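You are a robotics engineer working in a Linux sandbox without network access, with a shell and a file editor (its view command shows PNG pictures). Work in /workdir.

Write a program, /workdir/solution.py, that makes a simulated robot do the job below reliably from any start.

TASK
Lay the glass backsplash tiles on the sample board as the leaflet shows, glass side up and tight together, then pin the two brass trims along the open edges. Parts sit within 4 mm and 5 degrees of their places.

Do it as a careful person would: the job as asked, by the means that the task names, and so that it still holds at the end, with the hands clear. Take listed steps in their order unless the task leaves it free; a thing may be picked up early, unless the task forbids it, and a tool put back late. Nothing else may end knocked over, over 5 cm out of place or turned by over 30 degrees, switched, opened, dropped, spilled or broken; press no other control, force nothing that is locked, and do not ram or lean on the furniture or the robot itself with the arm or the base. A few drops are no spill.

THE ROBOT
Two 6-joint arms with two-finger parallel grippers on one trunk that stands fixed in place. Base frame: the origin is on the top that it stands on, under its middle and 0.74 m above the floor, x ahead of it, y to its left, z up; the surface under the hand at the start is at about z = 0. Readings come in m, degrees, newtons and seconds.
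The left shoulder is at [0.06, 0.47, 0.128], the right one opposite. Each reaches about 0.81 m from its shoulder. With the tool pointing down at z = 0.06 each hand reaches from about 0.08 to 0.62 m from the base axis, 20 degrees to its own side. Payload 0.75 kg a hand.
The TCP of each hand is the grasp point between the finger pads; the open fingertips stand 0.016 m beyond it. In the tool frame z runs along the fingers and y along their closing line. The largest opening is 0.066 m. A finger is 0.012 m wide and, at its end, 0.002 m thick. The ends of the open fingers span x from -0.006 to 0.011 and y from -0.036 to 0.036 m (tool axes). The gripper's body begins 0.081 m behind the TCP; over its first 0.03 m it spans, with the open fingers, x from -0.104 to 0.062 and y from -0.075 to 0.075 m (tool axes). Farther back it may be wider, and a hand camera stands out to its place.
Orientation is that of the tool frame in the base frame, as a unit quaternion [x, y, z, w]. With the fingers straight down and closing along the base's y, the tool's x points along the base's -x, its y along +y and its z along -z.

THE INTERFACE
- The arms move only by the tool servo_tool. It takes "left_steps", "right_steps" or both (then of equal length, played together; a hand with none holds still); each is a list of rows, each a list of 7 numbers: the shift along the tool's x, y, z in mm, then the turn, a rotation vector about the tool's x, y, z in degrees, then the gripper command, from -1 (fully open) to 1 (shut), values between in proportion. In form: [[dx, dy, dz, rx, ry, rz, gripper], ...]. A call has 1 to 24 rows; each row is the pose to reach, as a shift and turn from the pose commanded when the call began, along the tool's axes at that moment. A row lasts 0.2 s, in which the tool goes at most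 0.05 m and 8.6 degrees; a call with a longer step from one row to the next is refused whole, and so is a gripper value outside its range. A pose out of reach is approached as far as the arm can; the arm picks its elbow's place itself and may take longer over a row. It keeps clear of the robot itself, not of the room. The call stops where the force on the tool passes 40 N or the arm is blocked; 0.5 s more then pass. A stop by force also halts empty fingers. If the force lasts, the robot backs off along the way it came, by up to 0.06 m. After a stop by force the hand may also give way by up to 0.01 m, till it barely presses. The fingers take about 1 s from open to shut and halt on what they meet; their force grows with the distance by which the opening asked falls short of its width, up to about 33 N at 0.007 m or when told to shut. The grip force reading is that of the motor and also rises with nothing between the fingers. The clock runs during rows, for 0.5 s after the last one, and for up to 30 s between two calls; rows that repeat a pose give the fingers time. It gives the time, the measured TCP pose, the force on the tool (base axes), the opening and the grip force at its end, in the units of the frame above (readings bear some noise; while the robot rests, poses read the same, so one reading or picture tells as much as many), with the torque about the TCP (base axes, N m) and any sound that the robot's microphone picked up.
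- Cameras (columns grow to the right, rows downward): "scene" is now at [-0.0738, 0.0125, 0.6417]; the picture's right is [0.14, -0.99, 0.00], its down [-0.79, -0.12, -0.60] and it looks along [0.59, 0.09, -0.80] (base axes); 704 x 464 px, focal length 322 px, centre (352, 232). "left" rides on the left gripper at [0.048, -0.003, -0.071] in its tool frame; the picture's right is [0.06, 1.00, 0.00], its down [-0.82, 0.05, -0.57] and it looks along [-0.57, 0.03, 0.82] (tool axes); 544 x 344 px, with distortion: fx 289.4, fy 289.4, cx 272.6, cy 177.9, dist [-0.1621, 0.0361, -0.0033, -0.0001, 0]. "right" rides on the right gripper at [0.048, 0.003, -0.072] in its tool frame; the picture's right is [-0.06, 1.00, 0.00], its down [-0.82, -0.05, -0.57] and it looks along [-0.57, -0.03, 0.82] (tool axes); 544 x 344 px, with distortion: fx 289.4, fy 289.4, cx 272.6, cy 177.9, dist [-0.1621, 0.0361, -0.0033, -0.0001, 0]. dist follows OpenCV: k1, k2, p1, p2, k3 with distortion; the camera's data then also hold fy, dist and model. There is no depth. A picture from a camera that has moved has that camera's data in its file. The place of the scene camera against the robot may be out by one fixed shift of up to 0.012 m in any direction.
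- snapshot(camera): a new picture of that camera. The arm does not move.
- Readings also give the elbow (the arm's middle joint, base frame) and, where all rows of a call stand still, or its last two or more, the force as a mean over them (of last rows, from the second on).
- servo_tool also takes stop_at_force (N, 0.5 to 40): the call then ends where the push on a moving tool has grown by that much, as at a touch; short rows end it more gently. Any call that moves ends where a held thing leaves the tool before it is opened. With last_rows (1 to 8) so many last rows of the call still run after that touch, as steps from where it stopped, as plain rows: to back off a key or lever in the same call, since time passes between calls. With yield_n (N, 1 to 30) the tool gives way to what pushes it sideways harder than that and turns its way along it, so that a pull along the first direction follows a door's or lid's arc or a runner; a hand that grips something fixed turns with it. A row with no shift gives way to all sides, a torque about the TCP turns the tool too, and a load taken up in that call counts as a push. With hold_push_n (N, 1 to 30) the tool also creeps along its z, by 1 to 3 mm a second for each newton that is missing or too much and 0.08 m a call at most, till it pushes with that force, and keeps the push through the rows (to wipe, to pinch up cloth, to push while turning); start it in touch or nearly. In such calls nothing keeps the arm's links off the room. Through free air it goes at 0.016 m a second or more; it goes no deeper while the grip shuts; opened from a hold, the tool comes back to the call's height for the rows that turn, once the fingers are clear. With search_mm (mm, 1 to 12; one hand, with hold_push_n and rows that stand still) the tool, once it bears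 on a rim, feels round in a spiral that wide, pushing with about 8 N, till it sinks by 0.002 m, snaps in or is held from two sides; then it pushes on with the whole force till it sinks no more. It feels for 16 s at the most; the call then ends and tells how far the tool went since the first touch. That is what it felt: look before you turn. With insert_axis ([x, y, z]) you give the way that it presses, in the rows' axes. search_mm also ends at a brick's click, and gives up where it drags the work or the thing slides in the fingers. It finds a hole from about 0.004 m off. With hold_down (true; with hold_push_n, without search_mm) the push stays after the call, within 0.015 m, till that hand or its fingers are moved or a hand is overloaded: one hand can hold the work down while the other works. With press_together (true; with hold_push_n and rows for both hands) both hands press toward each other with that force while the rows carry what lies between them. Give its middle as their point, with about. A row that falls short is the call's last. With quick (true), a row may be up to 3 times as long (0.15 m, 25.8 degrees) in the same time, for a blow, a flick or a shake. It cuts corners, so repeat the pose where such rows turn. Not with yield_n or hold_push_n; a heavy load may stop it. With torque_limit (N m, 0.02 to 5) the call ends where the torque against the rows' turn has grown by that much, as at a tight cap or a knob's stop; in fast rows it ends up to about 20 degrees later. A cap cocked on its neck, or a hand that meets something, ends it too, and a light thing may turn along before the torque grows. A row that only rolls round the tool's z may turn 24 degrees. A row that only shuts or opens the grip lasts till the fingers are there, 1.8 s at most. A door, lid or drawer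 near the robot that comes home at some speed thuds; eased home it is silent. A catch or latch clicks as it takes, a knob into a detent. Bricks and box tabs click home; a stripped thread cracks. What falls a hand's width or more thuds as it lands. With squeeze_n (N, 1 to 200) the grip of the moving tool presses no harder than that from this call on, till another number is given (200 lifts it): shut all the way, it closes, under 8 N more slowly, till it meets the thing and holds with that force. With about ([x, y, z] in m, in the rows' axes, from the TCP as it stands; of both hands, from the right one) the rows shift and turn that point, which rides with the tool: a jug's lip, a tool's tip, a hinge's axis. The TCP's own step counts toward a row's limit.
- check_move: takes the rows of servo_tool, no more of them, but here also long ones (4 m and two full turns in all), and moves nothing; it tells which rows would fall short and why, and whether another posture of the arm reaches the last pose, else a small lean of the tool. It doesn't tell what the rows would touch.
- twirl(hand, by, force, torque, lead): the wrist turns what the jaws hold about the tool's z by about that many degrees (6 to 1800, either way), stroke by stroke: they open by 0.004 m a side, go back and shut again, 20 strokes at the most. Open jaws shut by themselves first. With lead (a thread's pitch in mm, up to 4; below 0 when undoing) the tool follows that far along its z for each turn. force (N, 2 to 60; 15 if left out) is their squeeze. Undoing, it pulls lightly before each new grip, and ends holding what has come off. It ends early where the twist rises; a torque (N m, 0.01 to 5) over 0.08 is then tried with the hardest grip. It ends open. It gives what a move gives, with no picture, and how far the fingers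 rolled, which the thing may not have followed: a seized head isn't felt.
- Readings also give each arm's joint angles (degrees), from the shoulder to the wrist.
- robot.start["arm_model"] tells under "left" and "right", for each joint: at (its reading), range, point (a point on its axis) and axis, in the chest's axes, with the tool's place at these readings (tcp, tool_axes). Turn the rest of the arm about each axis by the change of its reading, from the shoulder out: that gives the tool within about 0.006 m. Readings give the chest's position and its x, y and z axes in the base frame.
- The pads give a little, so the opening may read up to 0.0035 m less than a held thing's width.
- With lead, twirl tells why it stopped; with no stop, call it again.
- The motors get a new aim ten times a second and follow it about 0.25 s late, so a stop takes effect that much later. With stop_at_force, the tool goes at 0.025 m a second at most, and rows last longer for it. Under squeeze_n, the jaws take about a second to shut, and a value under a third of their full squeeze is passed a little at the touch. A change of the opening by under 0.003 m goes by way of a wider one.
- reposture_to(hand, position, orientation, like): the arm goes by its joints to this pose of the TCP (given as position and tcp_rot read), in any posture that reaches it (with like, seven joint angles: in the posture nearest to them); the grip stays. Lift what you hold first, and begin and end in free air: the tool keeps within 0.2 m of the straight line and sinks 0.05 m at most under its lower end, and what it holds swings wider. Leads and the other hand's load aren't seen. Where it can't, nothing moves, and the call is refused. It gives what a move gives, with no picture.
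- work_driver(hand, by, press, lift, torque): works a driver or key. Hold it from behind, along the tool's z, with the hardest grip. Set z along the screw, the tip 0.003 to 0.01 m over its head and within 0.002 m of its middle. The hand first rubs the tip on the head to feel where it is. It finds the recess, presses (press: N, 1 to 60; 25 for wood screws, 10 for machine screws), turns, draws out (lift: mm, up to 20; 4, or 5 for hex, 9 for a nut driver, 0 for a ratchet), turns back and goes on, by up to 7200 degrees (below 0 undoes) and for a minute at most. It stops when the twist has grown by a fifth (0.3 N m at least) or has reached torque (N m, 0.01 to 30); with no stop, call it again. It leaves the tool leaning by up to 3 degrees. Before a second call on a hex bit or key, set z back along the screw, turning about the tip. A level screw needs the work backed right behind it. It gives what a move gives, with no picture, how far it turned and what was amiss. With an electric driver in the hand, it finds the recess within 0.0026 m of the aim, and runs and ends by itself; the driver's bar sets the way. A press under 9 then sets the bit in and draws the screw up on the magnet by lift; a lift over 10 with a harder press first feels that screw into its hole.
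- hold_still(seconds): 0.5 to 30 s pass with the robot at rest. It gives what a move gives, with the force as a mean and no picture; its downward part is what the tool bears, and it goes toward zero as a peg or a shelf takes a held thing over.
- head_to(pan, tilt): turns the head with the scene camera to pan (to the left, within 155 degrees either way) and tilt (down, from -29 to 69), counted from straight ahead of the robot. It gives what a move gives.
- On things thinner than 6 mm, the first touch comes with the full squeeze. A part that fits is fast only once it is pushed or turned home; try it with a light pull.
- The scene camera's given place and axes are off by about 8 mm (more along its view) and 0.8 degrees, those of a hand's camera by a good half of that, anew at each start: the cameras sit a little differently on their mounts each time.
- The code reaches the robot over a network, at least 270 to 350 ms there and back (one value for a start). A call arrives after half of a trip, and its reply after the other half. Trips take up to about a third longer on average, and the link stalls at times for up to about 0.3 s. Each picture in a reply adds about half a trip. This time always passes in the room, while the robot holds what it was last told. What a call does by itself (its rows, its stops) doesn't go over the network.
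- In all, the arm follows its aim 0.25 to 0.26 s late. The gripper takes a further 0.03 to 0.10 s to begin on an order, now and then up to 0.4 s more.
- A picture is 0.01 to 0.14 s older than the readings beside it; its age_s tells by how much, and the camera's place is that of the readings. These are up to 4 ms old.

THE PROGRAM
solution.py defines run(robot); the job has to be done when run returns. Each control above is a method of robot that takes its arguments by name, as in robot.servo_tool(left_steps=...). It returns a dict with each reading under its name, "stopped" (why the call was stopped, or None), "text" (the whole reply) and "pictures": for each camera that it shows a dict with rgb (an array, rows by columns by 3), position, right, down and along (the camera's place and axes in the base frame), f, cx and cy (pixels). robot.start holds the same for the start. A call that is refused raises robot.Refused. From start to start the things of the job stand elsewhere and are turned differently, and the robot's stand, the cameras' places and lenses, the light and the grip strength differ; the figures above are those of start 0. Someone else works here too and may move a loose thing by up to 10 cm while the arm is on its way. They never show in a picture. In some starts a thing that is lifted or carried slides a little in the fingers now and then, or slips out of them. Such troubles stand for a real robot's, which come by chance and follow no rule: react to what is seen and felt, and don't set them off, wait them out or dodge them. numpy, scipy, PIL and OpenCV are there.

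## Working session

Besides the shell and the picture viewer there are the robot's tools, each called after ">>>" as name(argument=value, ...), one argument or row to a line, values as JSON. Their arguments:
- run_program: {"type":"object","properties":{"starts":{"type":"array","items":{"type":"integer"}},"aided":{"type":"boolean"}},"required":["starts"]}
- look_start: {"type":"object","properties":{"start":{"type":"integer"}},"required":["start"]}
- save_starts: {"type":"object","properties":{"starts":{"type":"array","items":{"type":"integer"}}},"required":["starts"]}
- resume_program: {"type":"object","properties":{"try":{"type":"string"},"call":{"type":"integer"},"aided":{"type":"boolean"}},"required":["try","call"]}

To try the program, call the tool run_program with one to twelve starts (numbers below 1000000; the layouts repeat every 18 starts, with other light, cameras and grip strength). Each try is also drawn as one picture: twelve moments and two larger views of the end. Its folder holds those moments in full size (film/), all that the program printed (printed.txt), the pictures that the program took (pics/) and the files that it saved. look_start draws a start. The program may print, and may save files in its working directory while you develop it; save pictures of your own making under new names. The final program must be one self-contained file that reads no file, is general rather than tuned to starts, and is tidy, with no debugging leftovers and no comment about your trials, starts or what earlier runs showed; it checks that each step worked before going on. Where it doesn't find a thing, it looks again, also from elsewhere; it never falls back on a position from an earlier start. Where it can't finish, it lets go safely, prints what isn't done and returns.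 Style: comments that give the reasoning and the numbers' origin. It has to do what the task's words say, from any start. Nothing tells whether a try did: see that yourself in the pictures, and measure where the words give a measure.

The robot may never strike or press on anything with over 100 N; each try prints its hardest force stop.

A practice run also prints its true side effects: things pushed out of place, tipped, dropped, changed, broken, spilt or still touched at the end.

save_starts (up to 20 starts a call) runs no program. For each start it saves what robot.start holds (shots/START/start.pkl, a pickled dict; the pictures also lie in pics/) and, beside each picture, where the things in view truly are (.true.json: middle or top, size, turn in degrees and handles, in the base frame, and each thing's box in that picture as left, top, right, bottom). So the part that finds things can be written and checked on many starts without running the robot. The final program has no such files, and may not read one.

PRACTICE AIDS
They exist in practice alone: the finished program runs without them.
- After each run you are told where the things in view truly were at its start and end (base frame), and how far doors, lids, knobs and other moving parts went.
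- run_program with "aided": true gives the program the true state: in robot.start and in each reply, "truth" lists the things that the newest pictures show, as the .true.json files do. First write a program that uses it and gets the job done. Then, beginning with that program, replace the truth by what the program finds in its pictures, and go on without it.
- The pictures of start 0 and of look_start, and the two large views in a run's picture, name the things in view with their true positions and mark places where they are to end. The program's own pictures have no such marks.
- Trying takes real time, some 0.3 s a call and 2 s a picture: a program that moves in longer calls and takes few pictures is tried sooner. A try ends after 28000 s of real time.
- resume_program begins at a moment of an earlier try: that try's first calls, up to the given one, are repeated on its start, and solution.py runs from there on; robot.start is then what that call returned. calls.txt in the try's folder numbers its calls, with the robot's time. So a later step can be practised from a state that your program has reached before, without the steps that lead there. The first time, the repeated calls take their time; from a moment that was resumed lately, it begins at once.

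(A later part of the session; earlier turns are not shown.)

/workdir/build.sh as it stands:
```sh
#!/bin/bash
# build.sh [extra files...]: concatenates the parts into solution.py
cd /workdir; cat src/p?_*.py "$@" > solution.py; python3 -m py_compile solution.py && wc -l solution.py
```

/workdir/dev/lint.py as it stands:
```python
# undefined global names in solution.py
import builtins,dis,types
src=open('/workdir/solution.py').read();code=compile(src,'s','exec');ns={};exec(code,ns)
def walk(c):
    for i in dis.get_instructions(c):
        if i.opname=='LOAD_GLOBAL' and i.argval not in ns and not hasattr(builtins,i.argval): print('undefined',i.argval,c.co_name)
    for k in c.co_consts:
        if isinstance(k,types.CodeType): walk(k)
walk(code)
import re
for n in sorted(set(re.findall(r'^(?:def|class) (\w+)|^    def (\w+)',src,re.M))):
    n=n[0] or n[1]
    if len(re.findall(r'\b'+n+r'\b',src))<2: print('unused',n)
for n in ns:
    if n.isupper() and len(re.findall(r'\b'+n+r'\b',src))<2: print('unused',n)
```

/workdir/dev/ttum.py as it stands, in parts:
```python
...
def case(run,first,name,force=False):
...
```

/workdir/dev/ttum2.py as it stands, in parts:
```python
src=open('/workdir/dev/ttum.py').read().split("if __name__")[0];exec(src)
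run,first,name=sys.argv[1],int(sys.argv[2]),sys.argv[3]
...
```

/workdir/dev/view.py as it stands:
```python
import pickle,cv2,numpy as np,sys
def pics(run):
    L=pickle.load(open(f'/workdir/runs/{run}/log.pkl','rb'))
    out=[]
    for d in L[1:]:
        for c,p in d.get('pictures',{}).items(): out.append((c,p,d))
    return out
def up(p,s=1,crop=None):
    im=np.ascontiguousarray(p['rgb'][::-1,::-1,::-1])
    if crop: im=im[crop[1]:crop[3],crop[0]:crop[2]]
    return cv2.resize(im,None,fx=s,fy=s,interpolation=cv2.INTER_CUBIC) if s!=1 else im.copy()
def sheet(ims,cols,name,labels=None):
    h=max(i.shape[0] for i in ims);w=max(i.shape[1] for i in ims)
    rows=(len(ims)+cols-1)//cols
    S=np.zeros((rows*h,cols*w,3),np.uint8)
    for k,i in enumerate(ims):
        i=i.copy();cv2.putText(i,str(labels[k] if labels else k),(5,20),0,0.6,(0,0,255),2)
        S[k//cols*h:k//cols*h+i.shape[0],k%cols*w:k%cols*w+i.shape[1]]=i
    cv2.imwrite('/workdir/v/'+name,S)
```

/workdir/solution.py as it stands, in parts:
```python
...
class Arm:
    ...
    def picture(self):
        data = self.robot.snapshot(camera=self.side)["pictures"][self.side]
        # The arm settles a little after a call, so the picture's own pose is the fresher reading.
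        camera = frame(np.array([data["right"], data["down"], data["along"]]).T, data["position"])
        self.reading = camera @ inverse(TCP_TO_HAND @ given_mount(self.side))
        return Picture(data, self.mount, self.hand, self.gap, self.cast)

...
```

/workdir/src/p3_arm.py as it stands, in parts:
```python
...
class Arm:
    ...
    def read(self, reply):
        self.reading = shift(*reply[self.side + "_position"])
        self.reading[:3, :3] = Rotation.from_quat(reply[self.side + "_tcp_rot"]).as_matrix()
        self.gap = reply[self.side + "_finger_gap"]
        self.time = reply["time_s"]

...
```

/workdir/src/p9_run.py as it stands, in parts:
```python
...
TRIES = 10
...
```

```bash
cd /workdir; cat src/p7_job.py
```

```text
# ---------------------------------------------------------------------------
# Handling parts
# ---------------------------------------------------------------------------

RELAY_COST = 4.0
DRAG_FORCE = 3.0  # the robot adds some newtons for friction; a tile follows the fingertips from about 4 N on


class Missing(Trouble):
    """A part isn't where it was taken to be."""

    def __init__(self, kind, place):
        super().__init__(f"the {kind.name} is no longer at {np.round(place, 3)}")
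        self.kind, self.place = kind, place


class Handler(Bench):
    """Picks parts up and gets them into the hand that can reach their place."""

    def arm(self, side):
        return self.arms[list(SIDES).index(side)]

    def grips_at(self, kind, place):
        return grips(self.room, self.arms, kind, self.board.pose @ place, crosswise=False)

    def relay(self, kind, first, last):
        """The best place to set a part down for another grip: cost, first grip and pose on the board."""
        best = math.inf, None, None
        among = [grip for each in (first, last) for grip in sorted(each, key=lambda grip: each[grip][0])[:8]]
        for extra, place in resting_places(kind, self.laid):
            middle = grips(self.room, self.arms, kind, self.board.pose @ place, among=among)
            cost, grip = cheapest(first, middle)
            cost += RELAY_COST + extra + cheapest(middle, last)[0]
            if cost < best[0]:
                best = cost, grip, inverse(self.board.pose) @ middle[grip][1]
        return best

    def fetch(self, kind, place):
        """Gets a part in hand for a place on the board. Returns the arm and that place, turned to suit the grip."""
        for _ in range(8):
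            self.find(kind)
            # A part that has gone astray may lie on others or in the way, so it goes first.
            parts = [part for part in self.stock(kind) if part.astray][:1] or self.stock(kind)
            if not parts:
                raise Trouble(f"no {kind.name} was found")
            if parts[0].astray and self.make_room(parts[0]):
                continue
            if not face_up(parts[0].pose):
                self.turn_over(parts[0])
                continue
            choices = [(part, grips(self.room, self.arms, kind, part.pose, obstacles=self.obstacles(part))) for part in parts]
            last = self.grips_at(kind, place)
            plans = [(*cheapest(first, last), None, part, first) for part, first in choices]
            if min(plan[0] for plan in plans) > RELAY_COST + 2:
                plans += [(*self.relay(kind, first, last), part, first) for part, first in choices if first]
            cost, grip, resting, part, first = min(plans, key=lambda plan: plan[0])
            if cost == math.inf:
                self.loose.remove(part)
                raise Trouble(f"no hand can bring the {kind.name} to its place")
            arm, part.pose = self.arm(grip.side), first[grip][1]
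            if self.pick(arm, part, grip_pose(kind, grip.lean, grip.along)):
                if resting is None:
                    return arm, inverse(self.board.pose) @ last[grip][1]
                self.set_down(arm, resting)
        raise Trouble(f"the {kind.name} didn't get into the right hand")

    def make_room(self, part):
        """Drags a part aside with the fingertips, if that is worth it for a better grip. Returns whether it did."""
        roll, kind = as_it_lies(part.kind, part.pose)
        pose, obstacles = part.pose @ roll, self.obstacles(part)
        here = grips(self.room, self.arms, kind, pose, obstacles=obstacles)
        limit = cheapest({grip: here[grip] for grip in here if abs(grip.along) < 30 * MM})[0]
        offsets = [each for each in drags(self.room, self.arms, kind, pose, obstacles) if each[0] < limit] if limit > 2.5 else []
        for _, offset in sorted(offsets, key=lambda each: each[0])[:3]:
            ways = self.room.ranked([Way(extra + self.effort(arm, hand), arm, [hand, shift(*offset) @ hand], None)
                                     for arm in self.arms for extra, hand in touching_poses(kind, pose)], 1)
            if ways:
                self.drag(ways[0].arm, part, ways[0].hands[0], offset)
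                return True
        return False

    def drag(self, arm, part, hand, offset):
        """Sets the fingertips on a part and draws it by an offset, then looks where it has got to."""
        before = part.pose[:3, 3]
        self.room.drags.append((before, offset / np.linalg.norm(offset)))
        with self.room.wary(hand):
            if not part.follow(self.look(arm, above(hand)), part_shape(part.kind), PART_SLACK):
                raise Missing(part.kind, before)
            hand = shift(*part.pose[:3, 3] - before) @ hand
            arm.move(2 * MM, shift(z=12 * MM) @ hand)
            arm.move((hand, SLIDE_STEP), pressing=True)
            # The arm trails by 7 mm. On a leaning part the fingertips have to sink with its slope, or they lose their hold.
            roll, lying = as_it_lies(part.kind, part.pose)
            way, normal = offset * (1 + 7 * MM / np.linalg.norm(offset)), (part.pose @ roll)[:3, 2]
            lowest = apply(part.pose, box_corners(part_box(part.kind)))[:, 2].min() + lying.size[2]
            arm.wipe(shift(*way[:2], max(-way @ normal / normal[2], lowest - hand[2, 3])) @ arm.hand, DRAG_FORCE)
        arm.move((above(arm.hand), CAREFUL_STEP))
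        self.loose.remove(part)
        self.look_for(part.kind, before + 0.7 * offset)

    def turn_over(self, part):
        """Passes a part from hand to hand, and sets it on the board the right way up."""
        cost, giver, first, taker, second, meeting = plan_handover(self.room, self.arms, part, self.obstacles(part))
        if cost == math.inf:
            raise Trouble(f"the hands can't turn the {part.kind.name} over")
        if not self.pick(giver, part, first):
            return
        self.go(giver, meeting @ inverse(giver.load.hold))
        giver.load.follow(giver.picture())
        # Each hand is unsure of its place by some millimetres, so the second one goes by its own pictures.
        held = Part(part.kind, giver.hand @ giver.load.hold, spread(4, 1.5))
        openings = {giver: giver.load.width + FINGER_PLAYS[0], taker: part.kind.size[1] + FINGER_PLAYS[0]}
        taker.opening = openings[taker]
        try:
            for back in (60 * MM, 20 * MM):
                self.go(taker, held.pose @ shift(z=back) @ second, alone=False)
                if not held.follow(taker.picture(), part_shape(part.kind), PART_SLACK):
                    raise Trouble(f"the {taker.side} hand doesn't see the {part.kind.name} held out to it")
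            taker.move((held.pose @ second, CAREFUL_STEP))
            taker.reach(held.pose @ second, 2 * MM)
            hand = taker.hand
            taker.move(0.0, pressing=True)
            taker.load = Load(held, hand)
            if not taker.holding:
                taker.load = None
                raise Trouble(f"the {taker.side} hand missed the {part.kind.name}")
            giver.load = None
        finally:
            empty = taker if giver.load else giver
            empty.move(openings[empty], (empty.hand @ shift(z=-HOVER), CAREFUL_STEP))
        self.put_aside(taker)

    def pick(self, arm, part, grip):
        """Takes a part up. False, with nothing touched, if a close look calls for another plan."""
        with self.room.wary(part.pose @ grip):
            play = self.size_up(arm, part, grip)
            if play is None:
                return False
            # A last look from just over the part takes out the error that the way down has brought.
            arm.opening = np.abs(grip[:3, 1]) @ part.kind.size + play
            arm.move(shift(z=14 * MM) @ part.pose @ grip)
            if not part.follow(arm.picture(), part_shape(part.kind), spread(2, 1)):
                raise Missing(part.kind, part.pose[:3, 3])
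            self.descend(arm, part.pose @ grip)
            hand = arm.hand
            arm.move(0.0, pressing=True)
            self.loose.remove(part)
            arm.load = Load(part, hand)
            if not arm.holding:
                raise Trouble(f"the fingers shut to {arm.gap / MM:.0f} mm on the {part.kind.name}")
        arm.move((above(hand), CAREFUL_STEP))
        return True

    def size_up(self, arm, part, grip):
        """Looks at a part from over its grip. Returns the play for the fingers, or None if the grip won't do."""
        kind, planned = part.kind, finger_play(self.obstacles(part), part.kind, part.pose, grip)
        for _ in range(3):
            picture = self.look(arm, above(part.pose @ grip))
            if not part.follow(picture, part_shape(kind), PART_SLACK):
                raise Missing(kind, part.pose[:3, 3])
            if distance(arm.hand, above(part.pose @ grip)) < 12 * MM:
                break
        play = finger_play(self.obstacles(part), kind, part.pose, grip)
        if face_up(part.pose):
            seen, laid = looks(picture, kind, part.pose), not play and self.is_fixed(picture, kind, part.pose)
            # A part that has gone astray may well lie next to one of its colour.
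            if laid or max(seen.shades.values()) < 0.15 or (seen.runs_on and part.rank[0] and not part.astray):
                raise Missing(kind, part.pose[:3, 3])
            part.vote(seen.shades)
        if part.kind != kind or (planned and not play) or arm.solve(part.pose @ grip, SAFE_LEEWAY / 2) is None:
            return None
        return max(play, FINGER_PLAYS[-1])

    def descend(self, arm, goal):
        """Brings the fingertips the last bit down, and makes sure that they got there."""
        for _ in range(3):
            arm.move((goal, CAREFUL_STEP), pressing=True)
            miss = arm.hand[:3, 3] - goal[:3, 3]
            if miss[2] > 4.5 * MM or (miss[2] < 1.2 * MM and np.linalg.norm(miss[:2]) < 2.5 * MM):
                break
        if miss[2] > 3.5 * MM:
            raise Trouble(f"the {arm.side} fingers came down on something")

    def hover(self, arm, place):
        """Brings the held part over a place on the board, and sees how the two lie to each other."""
        for _ in range(3):
            picture = self.look(arm, above(self.board.pose @ place @ inverse(arm.load.hold)))
            arm.load.follow(picture)
            if self.follow_board(arm, picture):
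                return
            before = self.board.pose
            self.locate_board()
            # With the board unmoved, it was only this view that showed too little of it.
            if np.linalg.norm(apply(before, place[:3, 3]) - apply(self.board.pose, place[:3, 3])) < 6 * MM:
                return self.go(arm, above(self.board.pose @ place @ inverse(arm.load.hold)))
        raise Trouble("the board keeps moving")

    def approach(self, arm, hand):
        """Brings the empty hand over a pose on the board, and sees how the board lies from there."""
        if not self.follow_board(arm, self.look(arm, above(self.board.pose @ hand))):
            self.locate_board()
            self.go(arm, above(self.board.pose @ hand))

    def lower(self, arm, place):
        """Lowers the held part till it rests at a place on the board."""
        goal = self.board.pose @ shift(z=-1.5 * MM) @ place @ inverse(arm.load.hold)
        with self.room.wary(goal):
            arm.move(shift(z=24 * MM) @ goal, (goal, CAREFUL_STEP), pressing=True)
        # The soft joints may have left it hanging.
        gap = arm.hand[2, 3] - goal[2, 3]
        if gap > 2 * MM:
            arm.move((shift(z=-1 * MM) @ goal, SLIDE_STEP), pressing=True)
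        if not arm.holding:
            raise Trouble(f"the {arm.load.kind.name} slipped out of the {arm.side} hand")

    def release(self, arm):
        """Counts the held part as a loose one again, and returns it."""
        part = Part(arm.load.kind, arm.hand @ arm.load.hold, spread(1.5, 1), astray=True)
        part.votes, arm.load = arm.load.part.votes, None
        self.loose.append(part)
        return part

    def let_go(self, arm, play):
        """Opens by play and rises. Returns the part."""
        opening, hand, part = arm.load.width + play, arm.hand, self.release(arm)
        arm.move(opening, (above(hand), CAREFUL_STEP))
        return part

    def set_down(self, arm, place):
        self.hover(arm, place)
        self.lower(arm, place)
        self.let_go(arm, 12 * MM)

    def put_aside(self, arm):
        """Sets the held part down at the handiest free place on the board."""
        load = arm.load
        ways = self.room.ranked([Way(extra, arm, [self.board.pose @ spot @ turned @ inverse(load.hold)], spot @ turned)
                                 for extra, spot in resting_places(load.kind, self.laid) for turned in same_looks(GREEN)], 0)
        # A part that is held by its back or side can only go back to where it lay.
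        if ways and load.hold[2, 2] < -0.7:
            return self.set_down(arm, ways[0].detail)
        self.go(arm, above(load.taken_at))
        arm.move((load.taken_at, CAREFUL_STEP), pressing=True)
        self.let_go(arm, FINGER_PLAYS[1])


# ---------------------------------------------------------------------------
# Laying the tiles
# ---------------------------------------------------------------------------

UP, LEFT = np.array([0.0, 1, 0]), np.array([-1.0, 0, 0])
# A tile is set down this far out from its place: clear of its neighbour for all
# the hand's error, and with room for a finger between it and the row above.
SET_DOWN_OFFSET = np.array([9, -14, 0]) * MM
# A push aims this far past the place, for the hand's error, and adds a force
# that moves three tiles but not the board. A little of it holds the tile in its corner.
OVERSHOOT, PUSH_FORCE, CORNER_FORCE = 1.5 * MM, 3.0, 0.8
TIGHT, NEAR_ENOUGH = 1.1 * MM, 3 * MM
# From this far off, a tile is pushed to its place: it would be too near the row above for a grip.
SLIDING_RANGE = box_mm((-3, -24, -7), (200, 3, 5), None)


class Tiler(Handler):

    def lay_tile(self, slot):
        arm, place = self.fetch(slot.kind, shift(*SET_DOWN_OFFSET) @ slot.place)
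        self.hover(arm, place)
        self.lower(arm, place)
        against = self.board.pose @ shift(-SET_DOWN_OFFSET[0] - OVERSHOOT, 0, -0.5 * MM) @ place @ inverse(arm.load.hold)
        with self.room.wary(against):
            arm.move((against, SLIDE_STEP), force=self.board.pose[:3, :3] @ LEFT * PUSH_FORCE)
        # At ease again, the fingers won't jerk the tile as they open.
        arm.move((arm.hand, SLIDE_STEP), pressing=True)
        part = self.let_go(arm, 6 * MM)
        self.push(slot, UP, SET_DOWN_OFFSET * UP)
        self.loose.remove(part)
        self.laid.append(slot)

    def push(self, slot, direction, offset):
        """Pushes a tile that lies off its place by an offset home in one direction, with both fingertips."""
        aside = UP + LEFT - direction
        edge = (slot.place[:3, 3] - direction * slot.kind.size / 2 + aside * (offset @ aside)) * (1, 1, 0)

        def at(hand, back):
            return self.board.pose @ shift(*(edge - back * direction)) @ hand

        start = PUSH_RUN_UP - offset @ direction
        ways = self.room.ranked([Way(extra + self.effort(arm, at(hand, start)), arm, [at(hand, start), at(hand, 0)], hand)
                                 for arm in self.arms for extra, hand in pushing_poses(direction)], 1)
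        if not ways:
            raise Trouble(f"no hand reaches behind the {slot.kind.name}")
        _, arm, _, hand = ways[0]
        self.approach(arm, shift(*(edge - start * direction)) @ hand)
        # The fingers widen upward, so they stay 14 mm inside the tile's corners and thus off the rails.
        arm.opening = np.clip(np.abs(aside) @ slot.kind.size - 28 * MM, 7 * MM, 50 * MM)
        with self.room.wary(at(hand, start)):
            arm.move(shift(z=15 * MM) @ at(hand, start))
            self.descend(arm, at(hand, start))
            arm.move((at(hand, -OVERSHOOT), SLIDE_STEP), force=self.board.pose[:3, :3] @ (PUSH_FORCE * direction + CORNER_FORCE * aside))
        arm.move((at(hand, 6 * MM), SLIDE_STEP), (above(at(hand, 6 * MM)), CAREFUL_STEP))

    def inspect(self, slot):
        """How a laid part lies to its place, as a step in the board's axes; None if it isn't seen there."""
        others = [other for other in self.laid if other is not slot]
        for attempt in range(2):
            middle = apply(self.board.pose, slot.place[:3, 3])
            for arm, hand in itertools.islice(self.views(middle, 0.125), 2):
                picture = self.look(arm, hand)
                if self.board.follow(picture, board_shape(self.laid, with_tiles=False), BOARD_SLACK, self.covers()):
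                    fit = refit(picture, laid_shape(slot, others), self.board.pose @ slot.place,
                                spread(2, 2, 0.3, 0.2, 0.2, 1), spread(6, 6, 0, 0, 0, 5))
                    if fit:
                        step = to_step(inverse(self.board.pose @ slot.place) @ fit.pose)
                        return np.kron(np.eye(2), slot.place[:3, :3]) @ step
            if attempt == 0:
                self.locate_board()
        return None

    def tighten(self, slot):
        """Checks a laid tile, and pushes it again while one of its corners stands out."""
        for pushes in range(4):
            error = self.inspect(slot)
            if error is None or abs(error[5]) > 12 * DEG:
                self.laid = [other for other in self.laid if other is not slot]
                raise Missing(slot.kind, apply(self.board.pose, slot.place[:3, 3]))
            gap, direction = max(((-error[:3] @ direction + abs(error[5]) * side / 4, direction)
                                  for direction, side in zip((UP, LEFT), slot.kind.size)), key=lambda option: option[0])
            if gap < TIGHT + pushes * 0.4 * MM or pushes == 3:
                break
            self.push(slot, direction, -gap * direction)
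        if gap > NEAR_ENOUGH:
            raise Trouble(f"the {slot.kind.name} stays {gap / MM:.0f} mm from its place")

    def slide_in(self, slot):
        """Pushes home a tile that lies flat in line with its place. False if there is none."""
        for part, turned in itertools.product(self.stock(slot.kind), same_looks(slot.kind)):
            step = to_step(inverse(self.board.pose @ slot.place) @ part.pose @ turned)
            guided = slot.place[0, 3] + step[0] < HOLES[2, 0] - 8 * MM  # the row above ends there
            if guided and box_distance(SLIDING_RANGE, step[:3]) == 0 and np.linalg.norm(step[3:]) < 12 * DEG:
                self.push(slot, UP, step[:3])
                self.push(slot, LEFT, step[:3] * LEFT ** 2)
                self.loose.remove(part)
                self.laid.append(slot)
                return True
        return False

    def tile(self, slot, ends_row):
        if self.is_open(slot) and not self.slide_in(slot):
            self.lay_tile(slot)
        self.tighten(slot)
        if ends_row:
            self.push(slot, LEFT, -NEAR_ENOUGH * LEFT)
            self.tighten(slot)
```

```bash
cd /workdir; cat src/p8_trim.py src/p9_run.py; cat dev/x_rec.py
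```

```text
# ---------------------------------------------------------------------------
# Pinning the trims
# ---------------------------------------------------------------------------

# In a trim's slot, x points to its stop and y to the tiles. It is stood on its pins short of both.
STAND_OFF = np.array([-12 * MM, -4.5 * MM, PIN_LENGTH])
# Fingers this far apart, with their tips this high over the board, keep a
# standing trim upright within 5 degrees, let it fall freely, and clear the tiles.
CAGE_GAP, CAGE_HEIGHT = 12.7 * MM, 11 * MM
# Sweeps across the holes: how far the hand goes to the side and how hard it ends pushing (N).
SWEEPS = [(2.5 * MM, 2.0), (-2 * MM, -1.2), (2.5 * MM, 3.0), (-1 * MM, -0.5)]
LIGHT_SQUEEZE, FULL_SQUEEZE, PRESS_FORCE = 3, 200, 6.0
CREEP_STEP = 1.2 * MM
PIN_SIGN = 37  # grey levels; pins give 45 or more, a patterned ground up to 30
SEATED = 3 * MM


class Trimmer(Tiler):

    def views_across(self, pose, height, leans):
        """Vantages on a trim from the side, from where both of its ends show."""
        for skew in (0, 15, 35):
            yield from self.views(pose[:3, 3], height, heading(pose) + np.array([90 - skew, 90 + skew, skew - 90, -skew - 90]) * DEG, leans)

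    def examine(self, glimpse):
        """Finds out which trim was glimpsed, just where it lies, and which way its pins point."""
        if glimpse.kind not in TRIM_KINDS:
            return super().examine(glimpse)
        self.loose.remove(glimpse)
        pose, best = level(glimpse.pose), None
        for attempt in range(4):
            views = list(itertools.islice(self.views_across(pose, 0.135 + 0.01 * attempt, (0, 15, -15)), 2))
            if not views or (best and best[0].support > 0.92):
                break
            picture = self.look(*views[attempt % len(views)])
            middle, length, ended = trace_bar(picture, pose)
            if length < 0.1:
                if attempt > 0:
                    break
                continue
            measured = ended and measure_trim(picture, middle, length)
            if not measured and glimpse.astray:
                # One that has fallen may lie too aslant to be traced, but then its kind is known.
                fit = refit(picture, part_shape(glimpse.kind), glimpse.pose, spread(4, 3), spread(12, 6), least=SURE_SUPPORT)
                measured = fit and looks(picture, glimpse.kind, fit.pose).whole and (glimpse.kind, fit)
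            if measured and not self.is_fixed(picture, measured[0], measured[1].pose):
                kind, fit = measured
                middle = fit.pose
                if best is None or fit.support > best[0].support:
                    best = fit, kind, picture
            pose = level(middle)
        if best:
            fit, kind, picture = best
            signs = pin_signs(picture, kind, fit.pose)
            roll = turn(0, (signs.argmax() + 1) * math.pi / 2 * (signs.max() > PIN_SIGN))
            part = Part(kind, fit.pose @ roll, spread(3, 1.5), picture.hand, (True, 2.0), glimpse.astray)
            part.examined = True
            self.loose = [other for other in self.loose if not other.overlaps(part) and not (other.kind == kind and other.examined)] + [part]

    def insert(self, slot):
        """Gets a trim's pins into their holes, which leave less play (0.6 mm) than the hand's error.

        Standing on its pins, the trim is slid against its stop, which sets it lengthwise.
        Then loose fingers sweep it sideways, and its own weight drops each pin in as it passes.
        """
        arm, place = self.fetch(slot.kind, slot.place)
        grip = inverse(slot.place) @ place
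        standing = slot.place @ shift(*STAND_OFF) @ grip
        self.hover(arm, standing)
        self.lower(arm, standing)
        grip = grip @ inverse(arm.load.hold)
        grip[2, 3] = CAGE_HEIGHT - slot.kind.size[2] / 2 + TIP_HALF_WIDTH * abs(grip[2, 0])
        part = self.release(arm)

        def at(x, y):
            return self.board.pose @ slot.place @ shift(x, y) @ grip

        def cage(x, y, **options):
            arm.move(CAGE_GAP, (at(x, y), SLIDE_STEP), **options)
            arm.reach(at(x, y), 1.5 * MM)

        cage(*STAND_OFF[:2])
        # The lightly shut fingers slip along the trim once it has met its stop.
        along = 6 * MM
        try:
            arm.move(0.0, (at(along, STAND_OFF[1]), SLIDE_STEP), pressing=True, squeeze_n=LIGHT_SQUEEZE)
        finally:
            arm.move(CAGE_GAP, pressing=True, squeeze_n=FULL_SQUEEZE)
        self.follow_board(arm, arm.picture())
        cage(along, STAND_OFF[1])
        for aside, force in SWEEPS:
            # Drifting on toward the stop keeps the trim against it.
            along += 2 * MM
            arm.move((at(along, aside), CREEP_STEP), force=(self.board.pose @ slot.place)[:3, 1] * force)
        arm.move((at(along, 0), CREEP_STEP))
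        arm.move(slot.kind.size[1] + FINGER_PLAYS[1], (above(at(along, 0)), CAREFUL_STEP))
        self.loose.remove(part)
        self.laid.append(slot)

    def seat_errors(self, slot):
        """How far the worse end of a trim lies from its place, by each view that shows it there with its pins down.

        In a slanting view from the side, an end that stands 9 mm high looks far out of line.
        """
        others, ends = [other for other in self.laid if other is not slot], pin_feet(slot.kind) * (1, 0, 0)
        for attempt in range(2):
            for arm, hand in itertools.islice(self.views_across(self.board.pose @ slot.place, 0.12, (15, 28)), 2):
                picture = self.look(arm, hand)
                if self.board.follow(picture, board_shape(others), BOARD_SLACK, self.covers() + [(slot_box(slot), self.board.pose)]):
                    place = self.board.pose @ slot.place
                    fit = refit(picture, laid_shape(slot, others), place, spread(1, 1, 1, 2, 0.4, 0.4), spread(3, 3, 5, 2, 3, 2))
                    if fit and pin_signs(picture, slot.kind, fit.pose)[1] < PIN_SIGN:
                        yield np.linalg.norm(apply(fit.pose, ends) - apply(place, ends), axis=1).max()
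            if attempt == 0:
                self.locate_board()

    def is_seated(self, slot, within):
        """Glare can shift the edges of brass, so a trim that looks just out of place gets a second look."""
        for error in itertools.islice(self.seat_errors(slot), 2):
            if not within <= error < 1.5 * within:
                return error < within
        return False

    def press(self, slot):
        """Presses a trim home with the shut fingertips."""
        tops = [slot.place @ turned @ shift(z=GRIP_DEPTH) @ grip_pose(slot.kind, lean) for turned in same_looks(slot.kind) for lean in LEANS]
        ways = self.room.ranked([Way(3 * top[2, 0] ** 2 + self.effort(arm, self.board.pose @ top), arm, [self.board.pose @ top], top)
                                 for arm in self.arms for top in tops], 1)
        if not ways:
            raise Trouble(f"no hand reaches the {slot.kind.name}")
        _, arm, _, top = ways[0]
        self.approach(arm, top)
        hand = self.board.pose @ top
        arm.move(2 * MM, shift(z=12 * MM) @ hand)
        arm.move((hand, SLIDE_STEP), force=np.array([0, 0, -PRESS_FORCE]))
        arm.move((above(hand), CAREFUL_STEP))

    def pin(self, slot):
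        if self.is_open(slot):
            self.insert(slot)
        # A trim that still stands on its pins would topple under the press, so look first.
        if self.is_seated(slot, 1.5 * SEATED):
            self.press(slot)
            if self.is_seated(slot, SEATED):
                return
        self.laid = [other for other in self.laid if other is not slot]
        self.loose.append(Part(slot.kind, self.board.pose @ slot.place, spread(5, 3), astray=True))
        raise Trouble(f"the {slot.kind.name} doesn't sit in its holes")


# ---------------------------------------------------------------------------
# The job
# ---------------------------------------------------------------------------

TRIES = 10


class Job(Trimmer):

    def empty_hands(self):
        """Sets down what a hand still holds. Returns what was lost from one, as (kind, place)."""
        lost = []
        for arm in sorted(self.arms, key=lambda arm: arm.holding):
            if arm.holding:
                self.put_aside(arm)
            elif arm.load:
                lost.append((arm.load.kind, arm.hand[:3, 3]))
                opening, arm.load = arm.load.width + FINGER_PLAYS[0], None
                arm.move(opening)
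        return lost

    def insist(self, step, *arguments):
        """Tries a step till it works, TRIES times at the most. After a trouble, first finds what went astray."""
        missing = []
        for attempt in range(TRIES):
            try:
                missing += self.empty_hands()
                while missing:
                    self.look_for(*missing.pop())
                return step(*arguments)
            except Trouble as trouble:
                print(f"Trouble: {trouble}")
                if attempt == TRIES - 1:
                    raise
                if isinstance(trouble, Missing):
                    missing.append((trouble.kind, trouble.place))

    def work(self):
        self.insist(self.calibrate)
        self.insist(self.survey)
        for row in ROWS:
            for slot in row:
                self.insist(self.tile, slot, slot is row[-1])
        for slot in TRIMS:
            self.insist(self.pin, slot)

    def finish(self):
        """Leaves the hands empty and clear of the work, as far as each of these steps succeeds."""
        self.deadline = math.inf
        for step in [self.empty_hands] * 2 + [functools.partial(self.park, arm) for arm in self.arms] * 2:
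            try:
                step()
            except Trouble as trouble:
                print(f"Trouble: {trouble}")


def run(robot):
    job = Job(robot)
    try:
        job.work()
    except (Trouble, OutOfTime) as trouble:
        print(f"Stopped, because {trouble}. Not in place:", ", ".join(slot.kind.name for slot in job.open_slots()) or "nothing")
    job.finish()
# stages hard cases on a state resumed after the survey
MAX_CALLS, MAX_CPU = 420, 500
def _take(self, kind):
    self.find(kind); part = self.stock(kind)[0]
    G = grips(self.room, self.arms, part.kind, part.pose, obstacles=self.obstacles(part)); g = min(G, key=lambda g: G[g][0]); part.pose = G[g][1]
    arm = self.arm(g.side); self.pick(arm, part, grip_pose(part.kind, g.lean, g.along)); return arm
def _drop_at(self, arm, spots):
    ways = self.room.ranked([Way(0, arm, [self.board.pose @ s @ t @ inverse(arm.load.hold)], s @ t) for s in spots for t in same_looks(GREEN)], 1)
    self.hover(arm, ways[0].detail); goal = self.board.pose @ ways[0].detail @ inverse(arm.load.hold)
    arm.move((goal, CAREFUL_STEP)); arm.reach(goal, MM); kind = arm.load.kind
    arm.move(arm.load.width + 6 * MM); arm.move((above(goal), CAREFUL_STEP)); arm.load = None
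    note('DROPPED', kind.name); self.look_for(kind, goal[:3, 3])
def _flip(self, kind):
    global part_shape
    self.find(kind); part = self.stock(kind)[0]; part.pose = part.pose @ turn(0, math.pi); real = part_shape
    def mirrored(k):
        return Shape([Box(b.low * (1, 1, 0) - b.high * (0, 0, 1), b.high * (1, 1, 0) - b.low * (0, 0, 1), b.colour) for b in real(k).backed.boxes])
    part_shape = mirrored
    try: self.turn_over(part)
    finally: part_shape = real
    part = self.loose.pop(); note('FLIPPED'); self.look_for(kind, part.pose[:3, 3])
def _work(self):
    for kind, slot in ((GREEN_HALF, ROWS[0][2]), (MOSAIC, ROWS[1][0])):
        _flip(self, kind)
        self.insist(self.fetch, kind, slot.place)
        self.empty_hands()
Job.work = _work
Job.finish = lambda self: None
```

```bash
cd /workdir; export OMP_NUM_THREADS=1; ls runs/*/log.pkl | tr '\n' ' '; echo; python3 - <<'E'
import re
s=open('dev/ttum.py').read()
s=re.sub(r"for a in \(\('022_start3'.*", "for a in (('025_start2',44,'green half tile'),('025_start5',64,'blue mosaic strip'),('025_start1',27,'green tile'),('031_start7',27,'green tile')): case(*a)", s)
open('dev/ttum.py','w').write(s)
E
cat dev/t.py; timeout 500 python3 dev/ttum.py
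```

```text
runs/003_start0/log.pkl runs/004_start13/log.pkl runs/004_start2/log.pkl runs/004_start3/log.pkl runs/005_start3/log.pkl runs/006_start4/log.pkl runs/007_start4/log.pkl runs/008_start29/log.pkl runs/008_start4/log.pkl runs/009_start4/log.pkl runs/010_start4/log.pkl runs/011_start4/log.pkl runs/012_start0/log.pkl runs/012_start10/log.pkl runs/012_start15/log.pkl runs/012_start2/log.pkl runs/012_start3/log.pkl runs/014_start0/log.pkl runs/014_start10/log.pkl runs/014_start15/log.pkl runs/014_start2/log.pkl runs/014_start3/log.pkl runs/015_start3/log.pkl runs/016_start3/log.pkl runs/017_start0/log.pkl runs/018_start0/log.pkl runs/019_start0/log.pkl runs/020_start23/log.pkl runs/020_start24/log.pkl runs/020_start27/log.pkl runs/020_start34/log.pkl runs/021_start0/log.pkl runs/022_start1/log.pkl runs/022_start11/log.pkl runs/022_start12/log.pkl runs/022_start13/log.pkl runs/022_start14/log.pkl runs/022_start16/log.pkl runs/022_start4/log.pkl runs/022_start5/log.pkl runs/022_start8/log.pkl runs/022_start9/log.pkl runs/023_start1/log.pkl runs/024_start14/log.pkl runs/024_start37/log.pkl runs/024_start38/log.pkl runs/024_start42/log.pkl runs/024_start46/log.pkl runs/024_start48/log.pkl runs/024_start49/log.pkl runs/024_start51/log.pkl runs/024_start52/log.pkl runs/024_start53/log.pkl runs/024_start9/log.pkl runs/025_start0/log.pkl runs/025_start1/log.pkl runs/025_start12/log.pkl runs/025_start2/log.pkl runs/025_start5/log.pkl runs/026_start0/log.pkl runs/027_start0/log.pkl runs/028_start0/log.pkl runs/029_start0/log.pkl runs/030_start0/log.pkl runs/031_start12/log.pkl runs/031_start7/log.pkl 
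# common test imports: the real sources + loaders
import glob,pickle,json,time,sys,os
for f in sorted(glob.glob('/workdir/src/p?_*.py')): exec(compile(open(f).read(),f,'exec'))
sys.path.insert(0,'/workdir/dev')
from view import sheet
np.set_printoptions(precision=2,suppress=True,linewidth=200)
U=np.array([1e3]*3+[1/DEG]*3)
def old(run):
    L=pickle.load(open(f'/workdir/runs/{run}/log.pkl','rb'));out=[];last=L[0];th={};hist=[]
    for d in L:
        if 'left_position' in d: last=d;hist.append(d)
        for t in d.get('truth',[]) or []:
            key=t['name']
            if key.endswith('tile') or 'strip' in key: key=key+str(t['centre'])
            th[key]=t
        for c,p in d.get('pictures',{}).items():
            if c!='scene': out.append(dict(h=c,p=p,r=last,th=dict(th),tag=d['tag'],hist=list(hist[-6:])))
    return out
def readhand(h,p): return frame(np.array([p['right'],p['down'],p['along']]).T,p['position'])@inverse(given_mount(h))
def upim(pic,s=1):
    im=np.ascontiguousarray(pic.data['rgb'][::-1,::-1,::-1]);return cv2.resize(im,None,fx=s,fy=s,interpolation=cv2.INTER_CUBIC) if s!=1 else im
def dots(im,pic,shape,pose,col=(0,0,255),s=1,covers=()):
    o=Outline(pic,shape,pose,covers)
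    for u in o.pixels: cv2.circle(im,tuple(np.round(((pic.size-1-u+.5)*s-.5)*16).astype(int)),12 if s==1 else 20,col,-1,cv2.LINE_AA,4)
    return im
def classim(pic):
    cols=dict(grey=(128,128,128),wood=(40,80,130),tray=(110,70,30),green=(0,255,0),teal=(200,200,0),blue=(255,0,0),white=(255,255,255),yellow=(0,230,255))
    im=sum(pic.colours[k][...,None]*np.array(c) for k,c in cols.items())*pic.free[...,None]
    return np.ascontiguousarray(np.clip(im,0,255).astype(np.uint8)[::-1,::-1])
def truepose(t,z=None): return shift(*t['centre'][:2],t['centre'][2] if z is None else z)@turn(2,t['yaw']*DEG)
def findmount(h,p,gap):
    mount=given_mount(h);pic=Picture(p,mount,np.eye(4),gap);pic.free[4:-4,4:-4]=1
    cov=adjoint(mount)@spread(4,4,5.5,.3,.3,.3)@adjoint(mount).T
    f=fit_shape(pic,finger_shape(gap),np.eye(4),cov);return inverse(f.pose)@mount,f
def newlog(run): return pickle.load(open(sorted(glob.glob('/workdir/runs/*'+run))[-1]+'/log.pkl','rb'))
def getpic(L,i,cast=None):
    p=L['pics'][i];d=dict(p['data']);d['rgb']=cv2.imdecode(d['rgb'],1);pic=Picture(d,p['mount'],p['hand'],p['gap'],p.get('cast') if cast is None else cast);pic.index=i;return pic
def bundle(items,build,p0,names,iters=4,prior=3.0):
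    "items: [pic,pose,covers]; build(params mm)->Shape with a fixed edge layout"
    p=np.array(p0,float)
    for it in range(iters):
        A=np.eye(len(p))/prior**2;b=-(p-p0)/prior**2;rs=[]
        for item in items:
            pic,pose,covers=item;sh=build(p);f=fit_shape(pic,sh,pose,spread(2,1),covers);item[1]=f.pose
            if f.support<.7: continue
            o=Outline(pic,sh,f.pose,covers);st,off=o.strengths(4);best=(st*np.exp(-.5*(off/1.5)**2)).argmax(1);i=np.arange(len(best));st,miss=st[i,best],off[i,best]
            w=st/(1+(miss/.7)**2)**2/.35**2*np.minimum(1,4/np.bincount(o.which)[o.which]);J=[]
            for k in range(len(p)):
                q=p.copy();q[k]+=.002;o2=Outline(pic,build(q),f.pose,covers)
                J.append(np.sum((o2.pixels-o.pixels)*o.outward,1)/.002 if len(o2.pixels)==len(o.pixels) else 0*miss)
            J=np.array(J).T;J[np.abs(J)>20]=0;J=np.c_[J,np.ones(len(J))][:,:len(p)];S=o.slopes;N=np.linalg.inv(S.T@(S*w[:,None])+np.linalg.inv(spread(5,2)));K=J.T@(S*w[:,None])
            A+=J.T@(J*w[:,None])-K@N@K.T;b+=J.T@(w*miss)-K@N@(S.T@(w*miss));rs.append(f.support)
        p+=np.linalg.solve(A,b);print(it,len(rs),'support %.3f'%np.mean(rs))
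    print(' '.join('%s=%.2f(%.2f)'%x for x in zip(names,p,np.sqrt(np.diag(np.linalg.inv(A))))));return p
025_start2 44 green half tile 4 pics err [-2.  0. -2.] tilt 178 (true 180) rank [1. 2.] 12s
025_start5 64 blue mosaic strip 4 pics err [-1. -2.  2.] tilt 89 (true 90) rank [1. 2.] 8s
025_start1 27 green tile 4 pics err [ 1. -2.  6.] tilt 8 (true 7) rank [1. 2.] 8s
031_start7 27 green tile 4 pics err [-1. -0. -1.] tilt 32 (true 27) rank [1. 1.] 6s
```

```bash
cd /workdir; head -5 src/p1_geometry.py; python3 - <<'E'
p='src/p1_geometry.py'
s=open(p).read()
if not s.startswith('"""'):
    s='''"""Lays the glass tiles on the sample board as the leaflet shows, then pins the two brass trims.

The arms read their poses several degrees off, so the hands work by their own cameras:
 1. Views of the board calibrate each arm, and a survey finds the parts on the trays.
 2. Before each grip and each placing, a known shape is fitted to the edges in a close picture.
 3. Contact does the last millimetres. A tile is set down just short of its place and pushed
    against its neighbours; a trim is slid till its pins drop into their holes, then pressed.
 4. Each part is inspected where it lies before the next one is fetched. One that has
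    slipped or been moved is searched for, and turned over or dragged clear if need be.
"""
'''+s
    open(p,'w').write(s)
p='src/p9_run.py'
s=open(p).read()
s=s.replace("TRIES = 10\n","TRIES = 10  # for one step; a slip or a moved part costs two or three of them\n")
s=s.replace('"""Tries a step till it works, TRIES times at the most. After a trouble, first finds what went astray."""','"""Tries a step till it works or the tries are used up. After a trouble, first finds what went astray."""')
open(p,'w').write(s)
E
tail -c 200 src/p6_bench.py | cat -A | tail -4; python3 dev/lint.py; ./build.sh; python3 dev/lint.py; awk 'length>150' solution.py | wc -l; grep -n "print(" solution.py
```

```text
import contextlib
import functools
import itertools
import math
import re
            return sighted$
        self.loose = [other for other in self.loose if other not in alike(best, self.loose)] + [best]$
        best.examined = True$
        return best$
unused __getattr__
2420 solution.py
1
2389:                print(f"Trouble: {trouble}")
2411:                print(f"Trouble: {trouble}")
2419:        print(f"Stopped, because {trouble}. Not in place:", ", ".join(slot.kind.name for slot in job.open_slots()) or "nothing")
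```

```bash
cd /workdir; printf '\n\n' >> src/p6_bench.py; python3 - <<'E'
import glob,re
for f in sorted(glob.glob('/workdir/src/p?_*.py')):
    s=open(f).read().rstrip('\n')+('\n' if 'p9' in f else '\n\n\n'); open(f,'w').write(s)
E
./build.sh; awk 'length>150 {print NR": "$0}' solution.py; grep -n -B3 "^# -----" solution.py | grep -v "^[0-9]*-$" | grep -v "# ---" | head -40; grep -n -i "trial\|start [0-9]\|run [0-9]\|debug" solution.py; cp -r src old/src_032
```

```text
2422 solution.py
1459:         cost = 2 + 0.5 * abs(math.cos(angle)) + 3 * sum(math.dist(place, pose[:3, 3]) < 0.06 and direction @ tried > 0.5 for place, tried in room.drags)
23-DEG = math.pi / 180
27-# Poses: 4 x 4 matrices in metres
--
106-    return np.clip((value - zero) / (one - zero), 0, 1)
110-# The things of the job. Sizes were measured in hand-camera pictures.
--
224-    return turn(0, quarters * math.pi / 2), kind._replace(size=(length, thickness, width)) if quarters % 2 else kind
228-# The arms. Link lengths are those of robot.start["arm_model"].
--
299-    return (points + (0, gap / 2, 0)) * (1, sign, 1)
303-# Pictures
--
413-    return offsets[np.unravel_index(score.argmax(), score.shape)].astype(np.float32)
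417-# Fitting known shapes to the edges in a picture
--
679-    return Looks(shades, bool(np.all(ends < 0.6)), bool(np.any(ends > 0.6)))
683-# Searching a picture for things whose place isn't known
--
792-    return [pose @ shift(z=-kind.size[2] / 2) for value, pose in found if value > 0.2]
796-# Moving an arm
--
966-        return None
970-# Where things are
--
1254-    return shift(*(target - eye - ray * (target[2] - eye[2]) / ray[2])) @ hand
1258-# Choosing arm, grip and way
--
1572-        yield cost, shift(*(-ahead * direction + (0, 0, raised))) @ hand
1576-# Getting about the bench and looking at it
--
1852-        return best
1856-# Handling parts
--
2098-        self.let_go(arm, FINGER_PLAYS[1])
2102-# Laying the tiles
--
2207-            self.tighten(slot)
2211-# Pinning the trims
--
2357-        raise Trouble(f"the {slot.kind.name} doesn't sit in its holes")
```

```bash
cd /workdir; python3 - <<'E'
p='src/p5_plan.py'
s=open(p).read()
s=s.replace('''        cost = 2 + 0.5 * abs(math.cos(angle)) + 3 * sum(math.dist(place, pose[:3, 3]) < 0.06 and direction @ tried > 0.5 for place, tried in room.drags)
''','''        repeats = sum(math.dist(place, pose[:3, 3]) < 0.06 and direction @ tried > 0.5 for place, tried in room.drags)
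        cost = 2 + 0.5 * abs(math.cos(angle)) + 3 * repeats
''')
open(p,'w').write(s)
E
./build.sh; rm -rf old/src_032; cp -r src old/src_032; cp solution.py old/solution_032.py
```

```text
2423 solution.py
```

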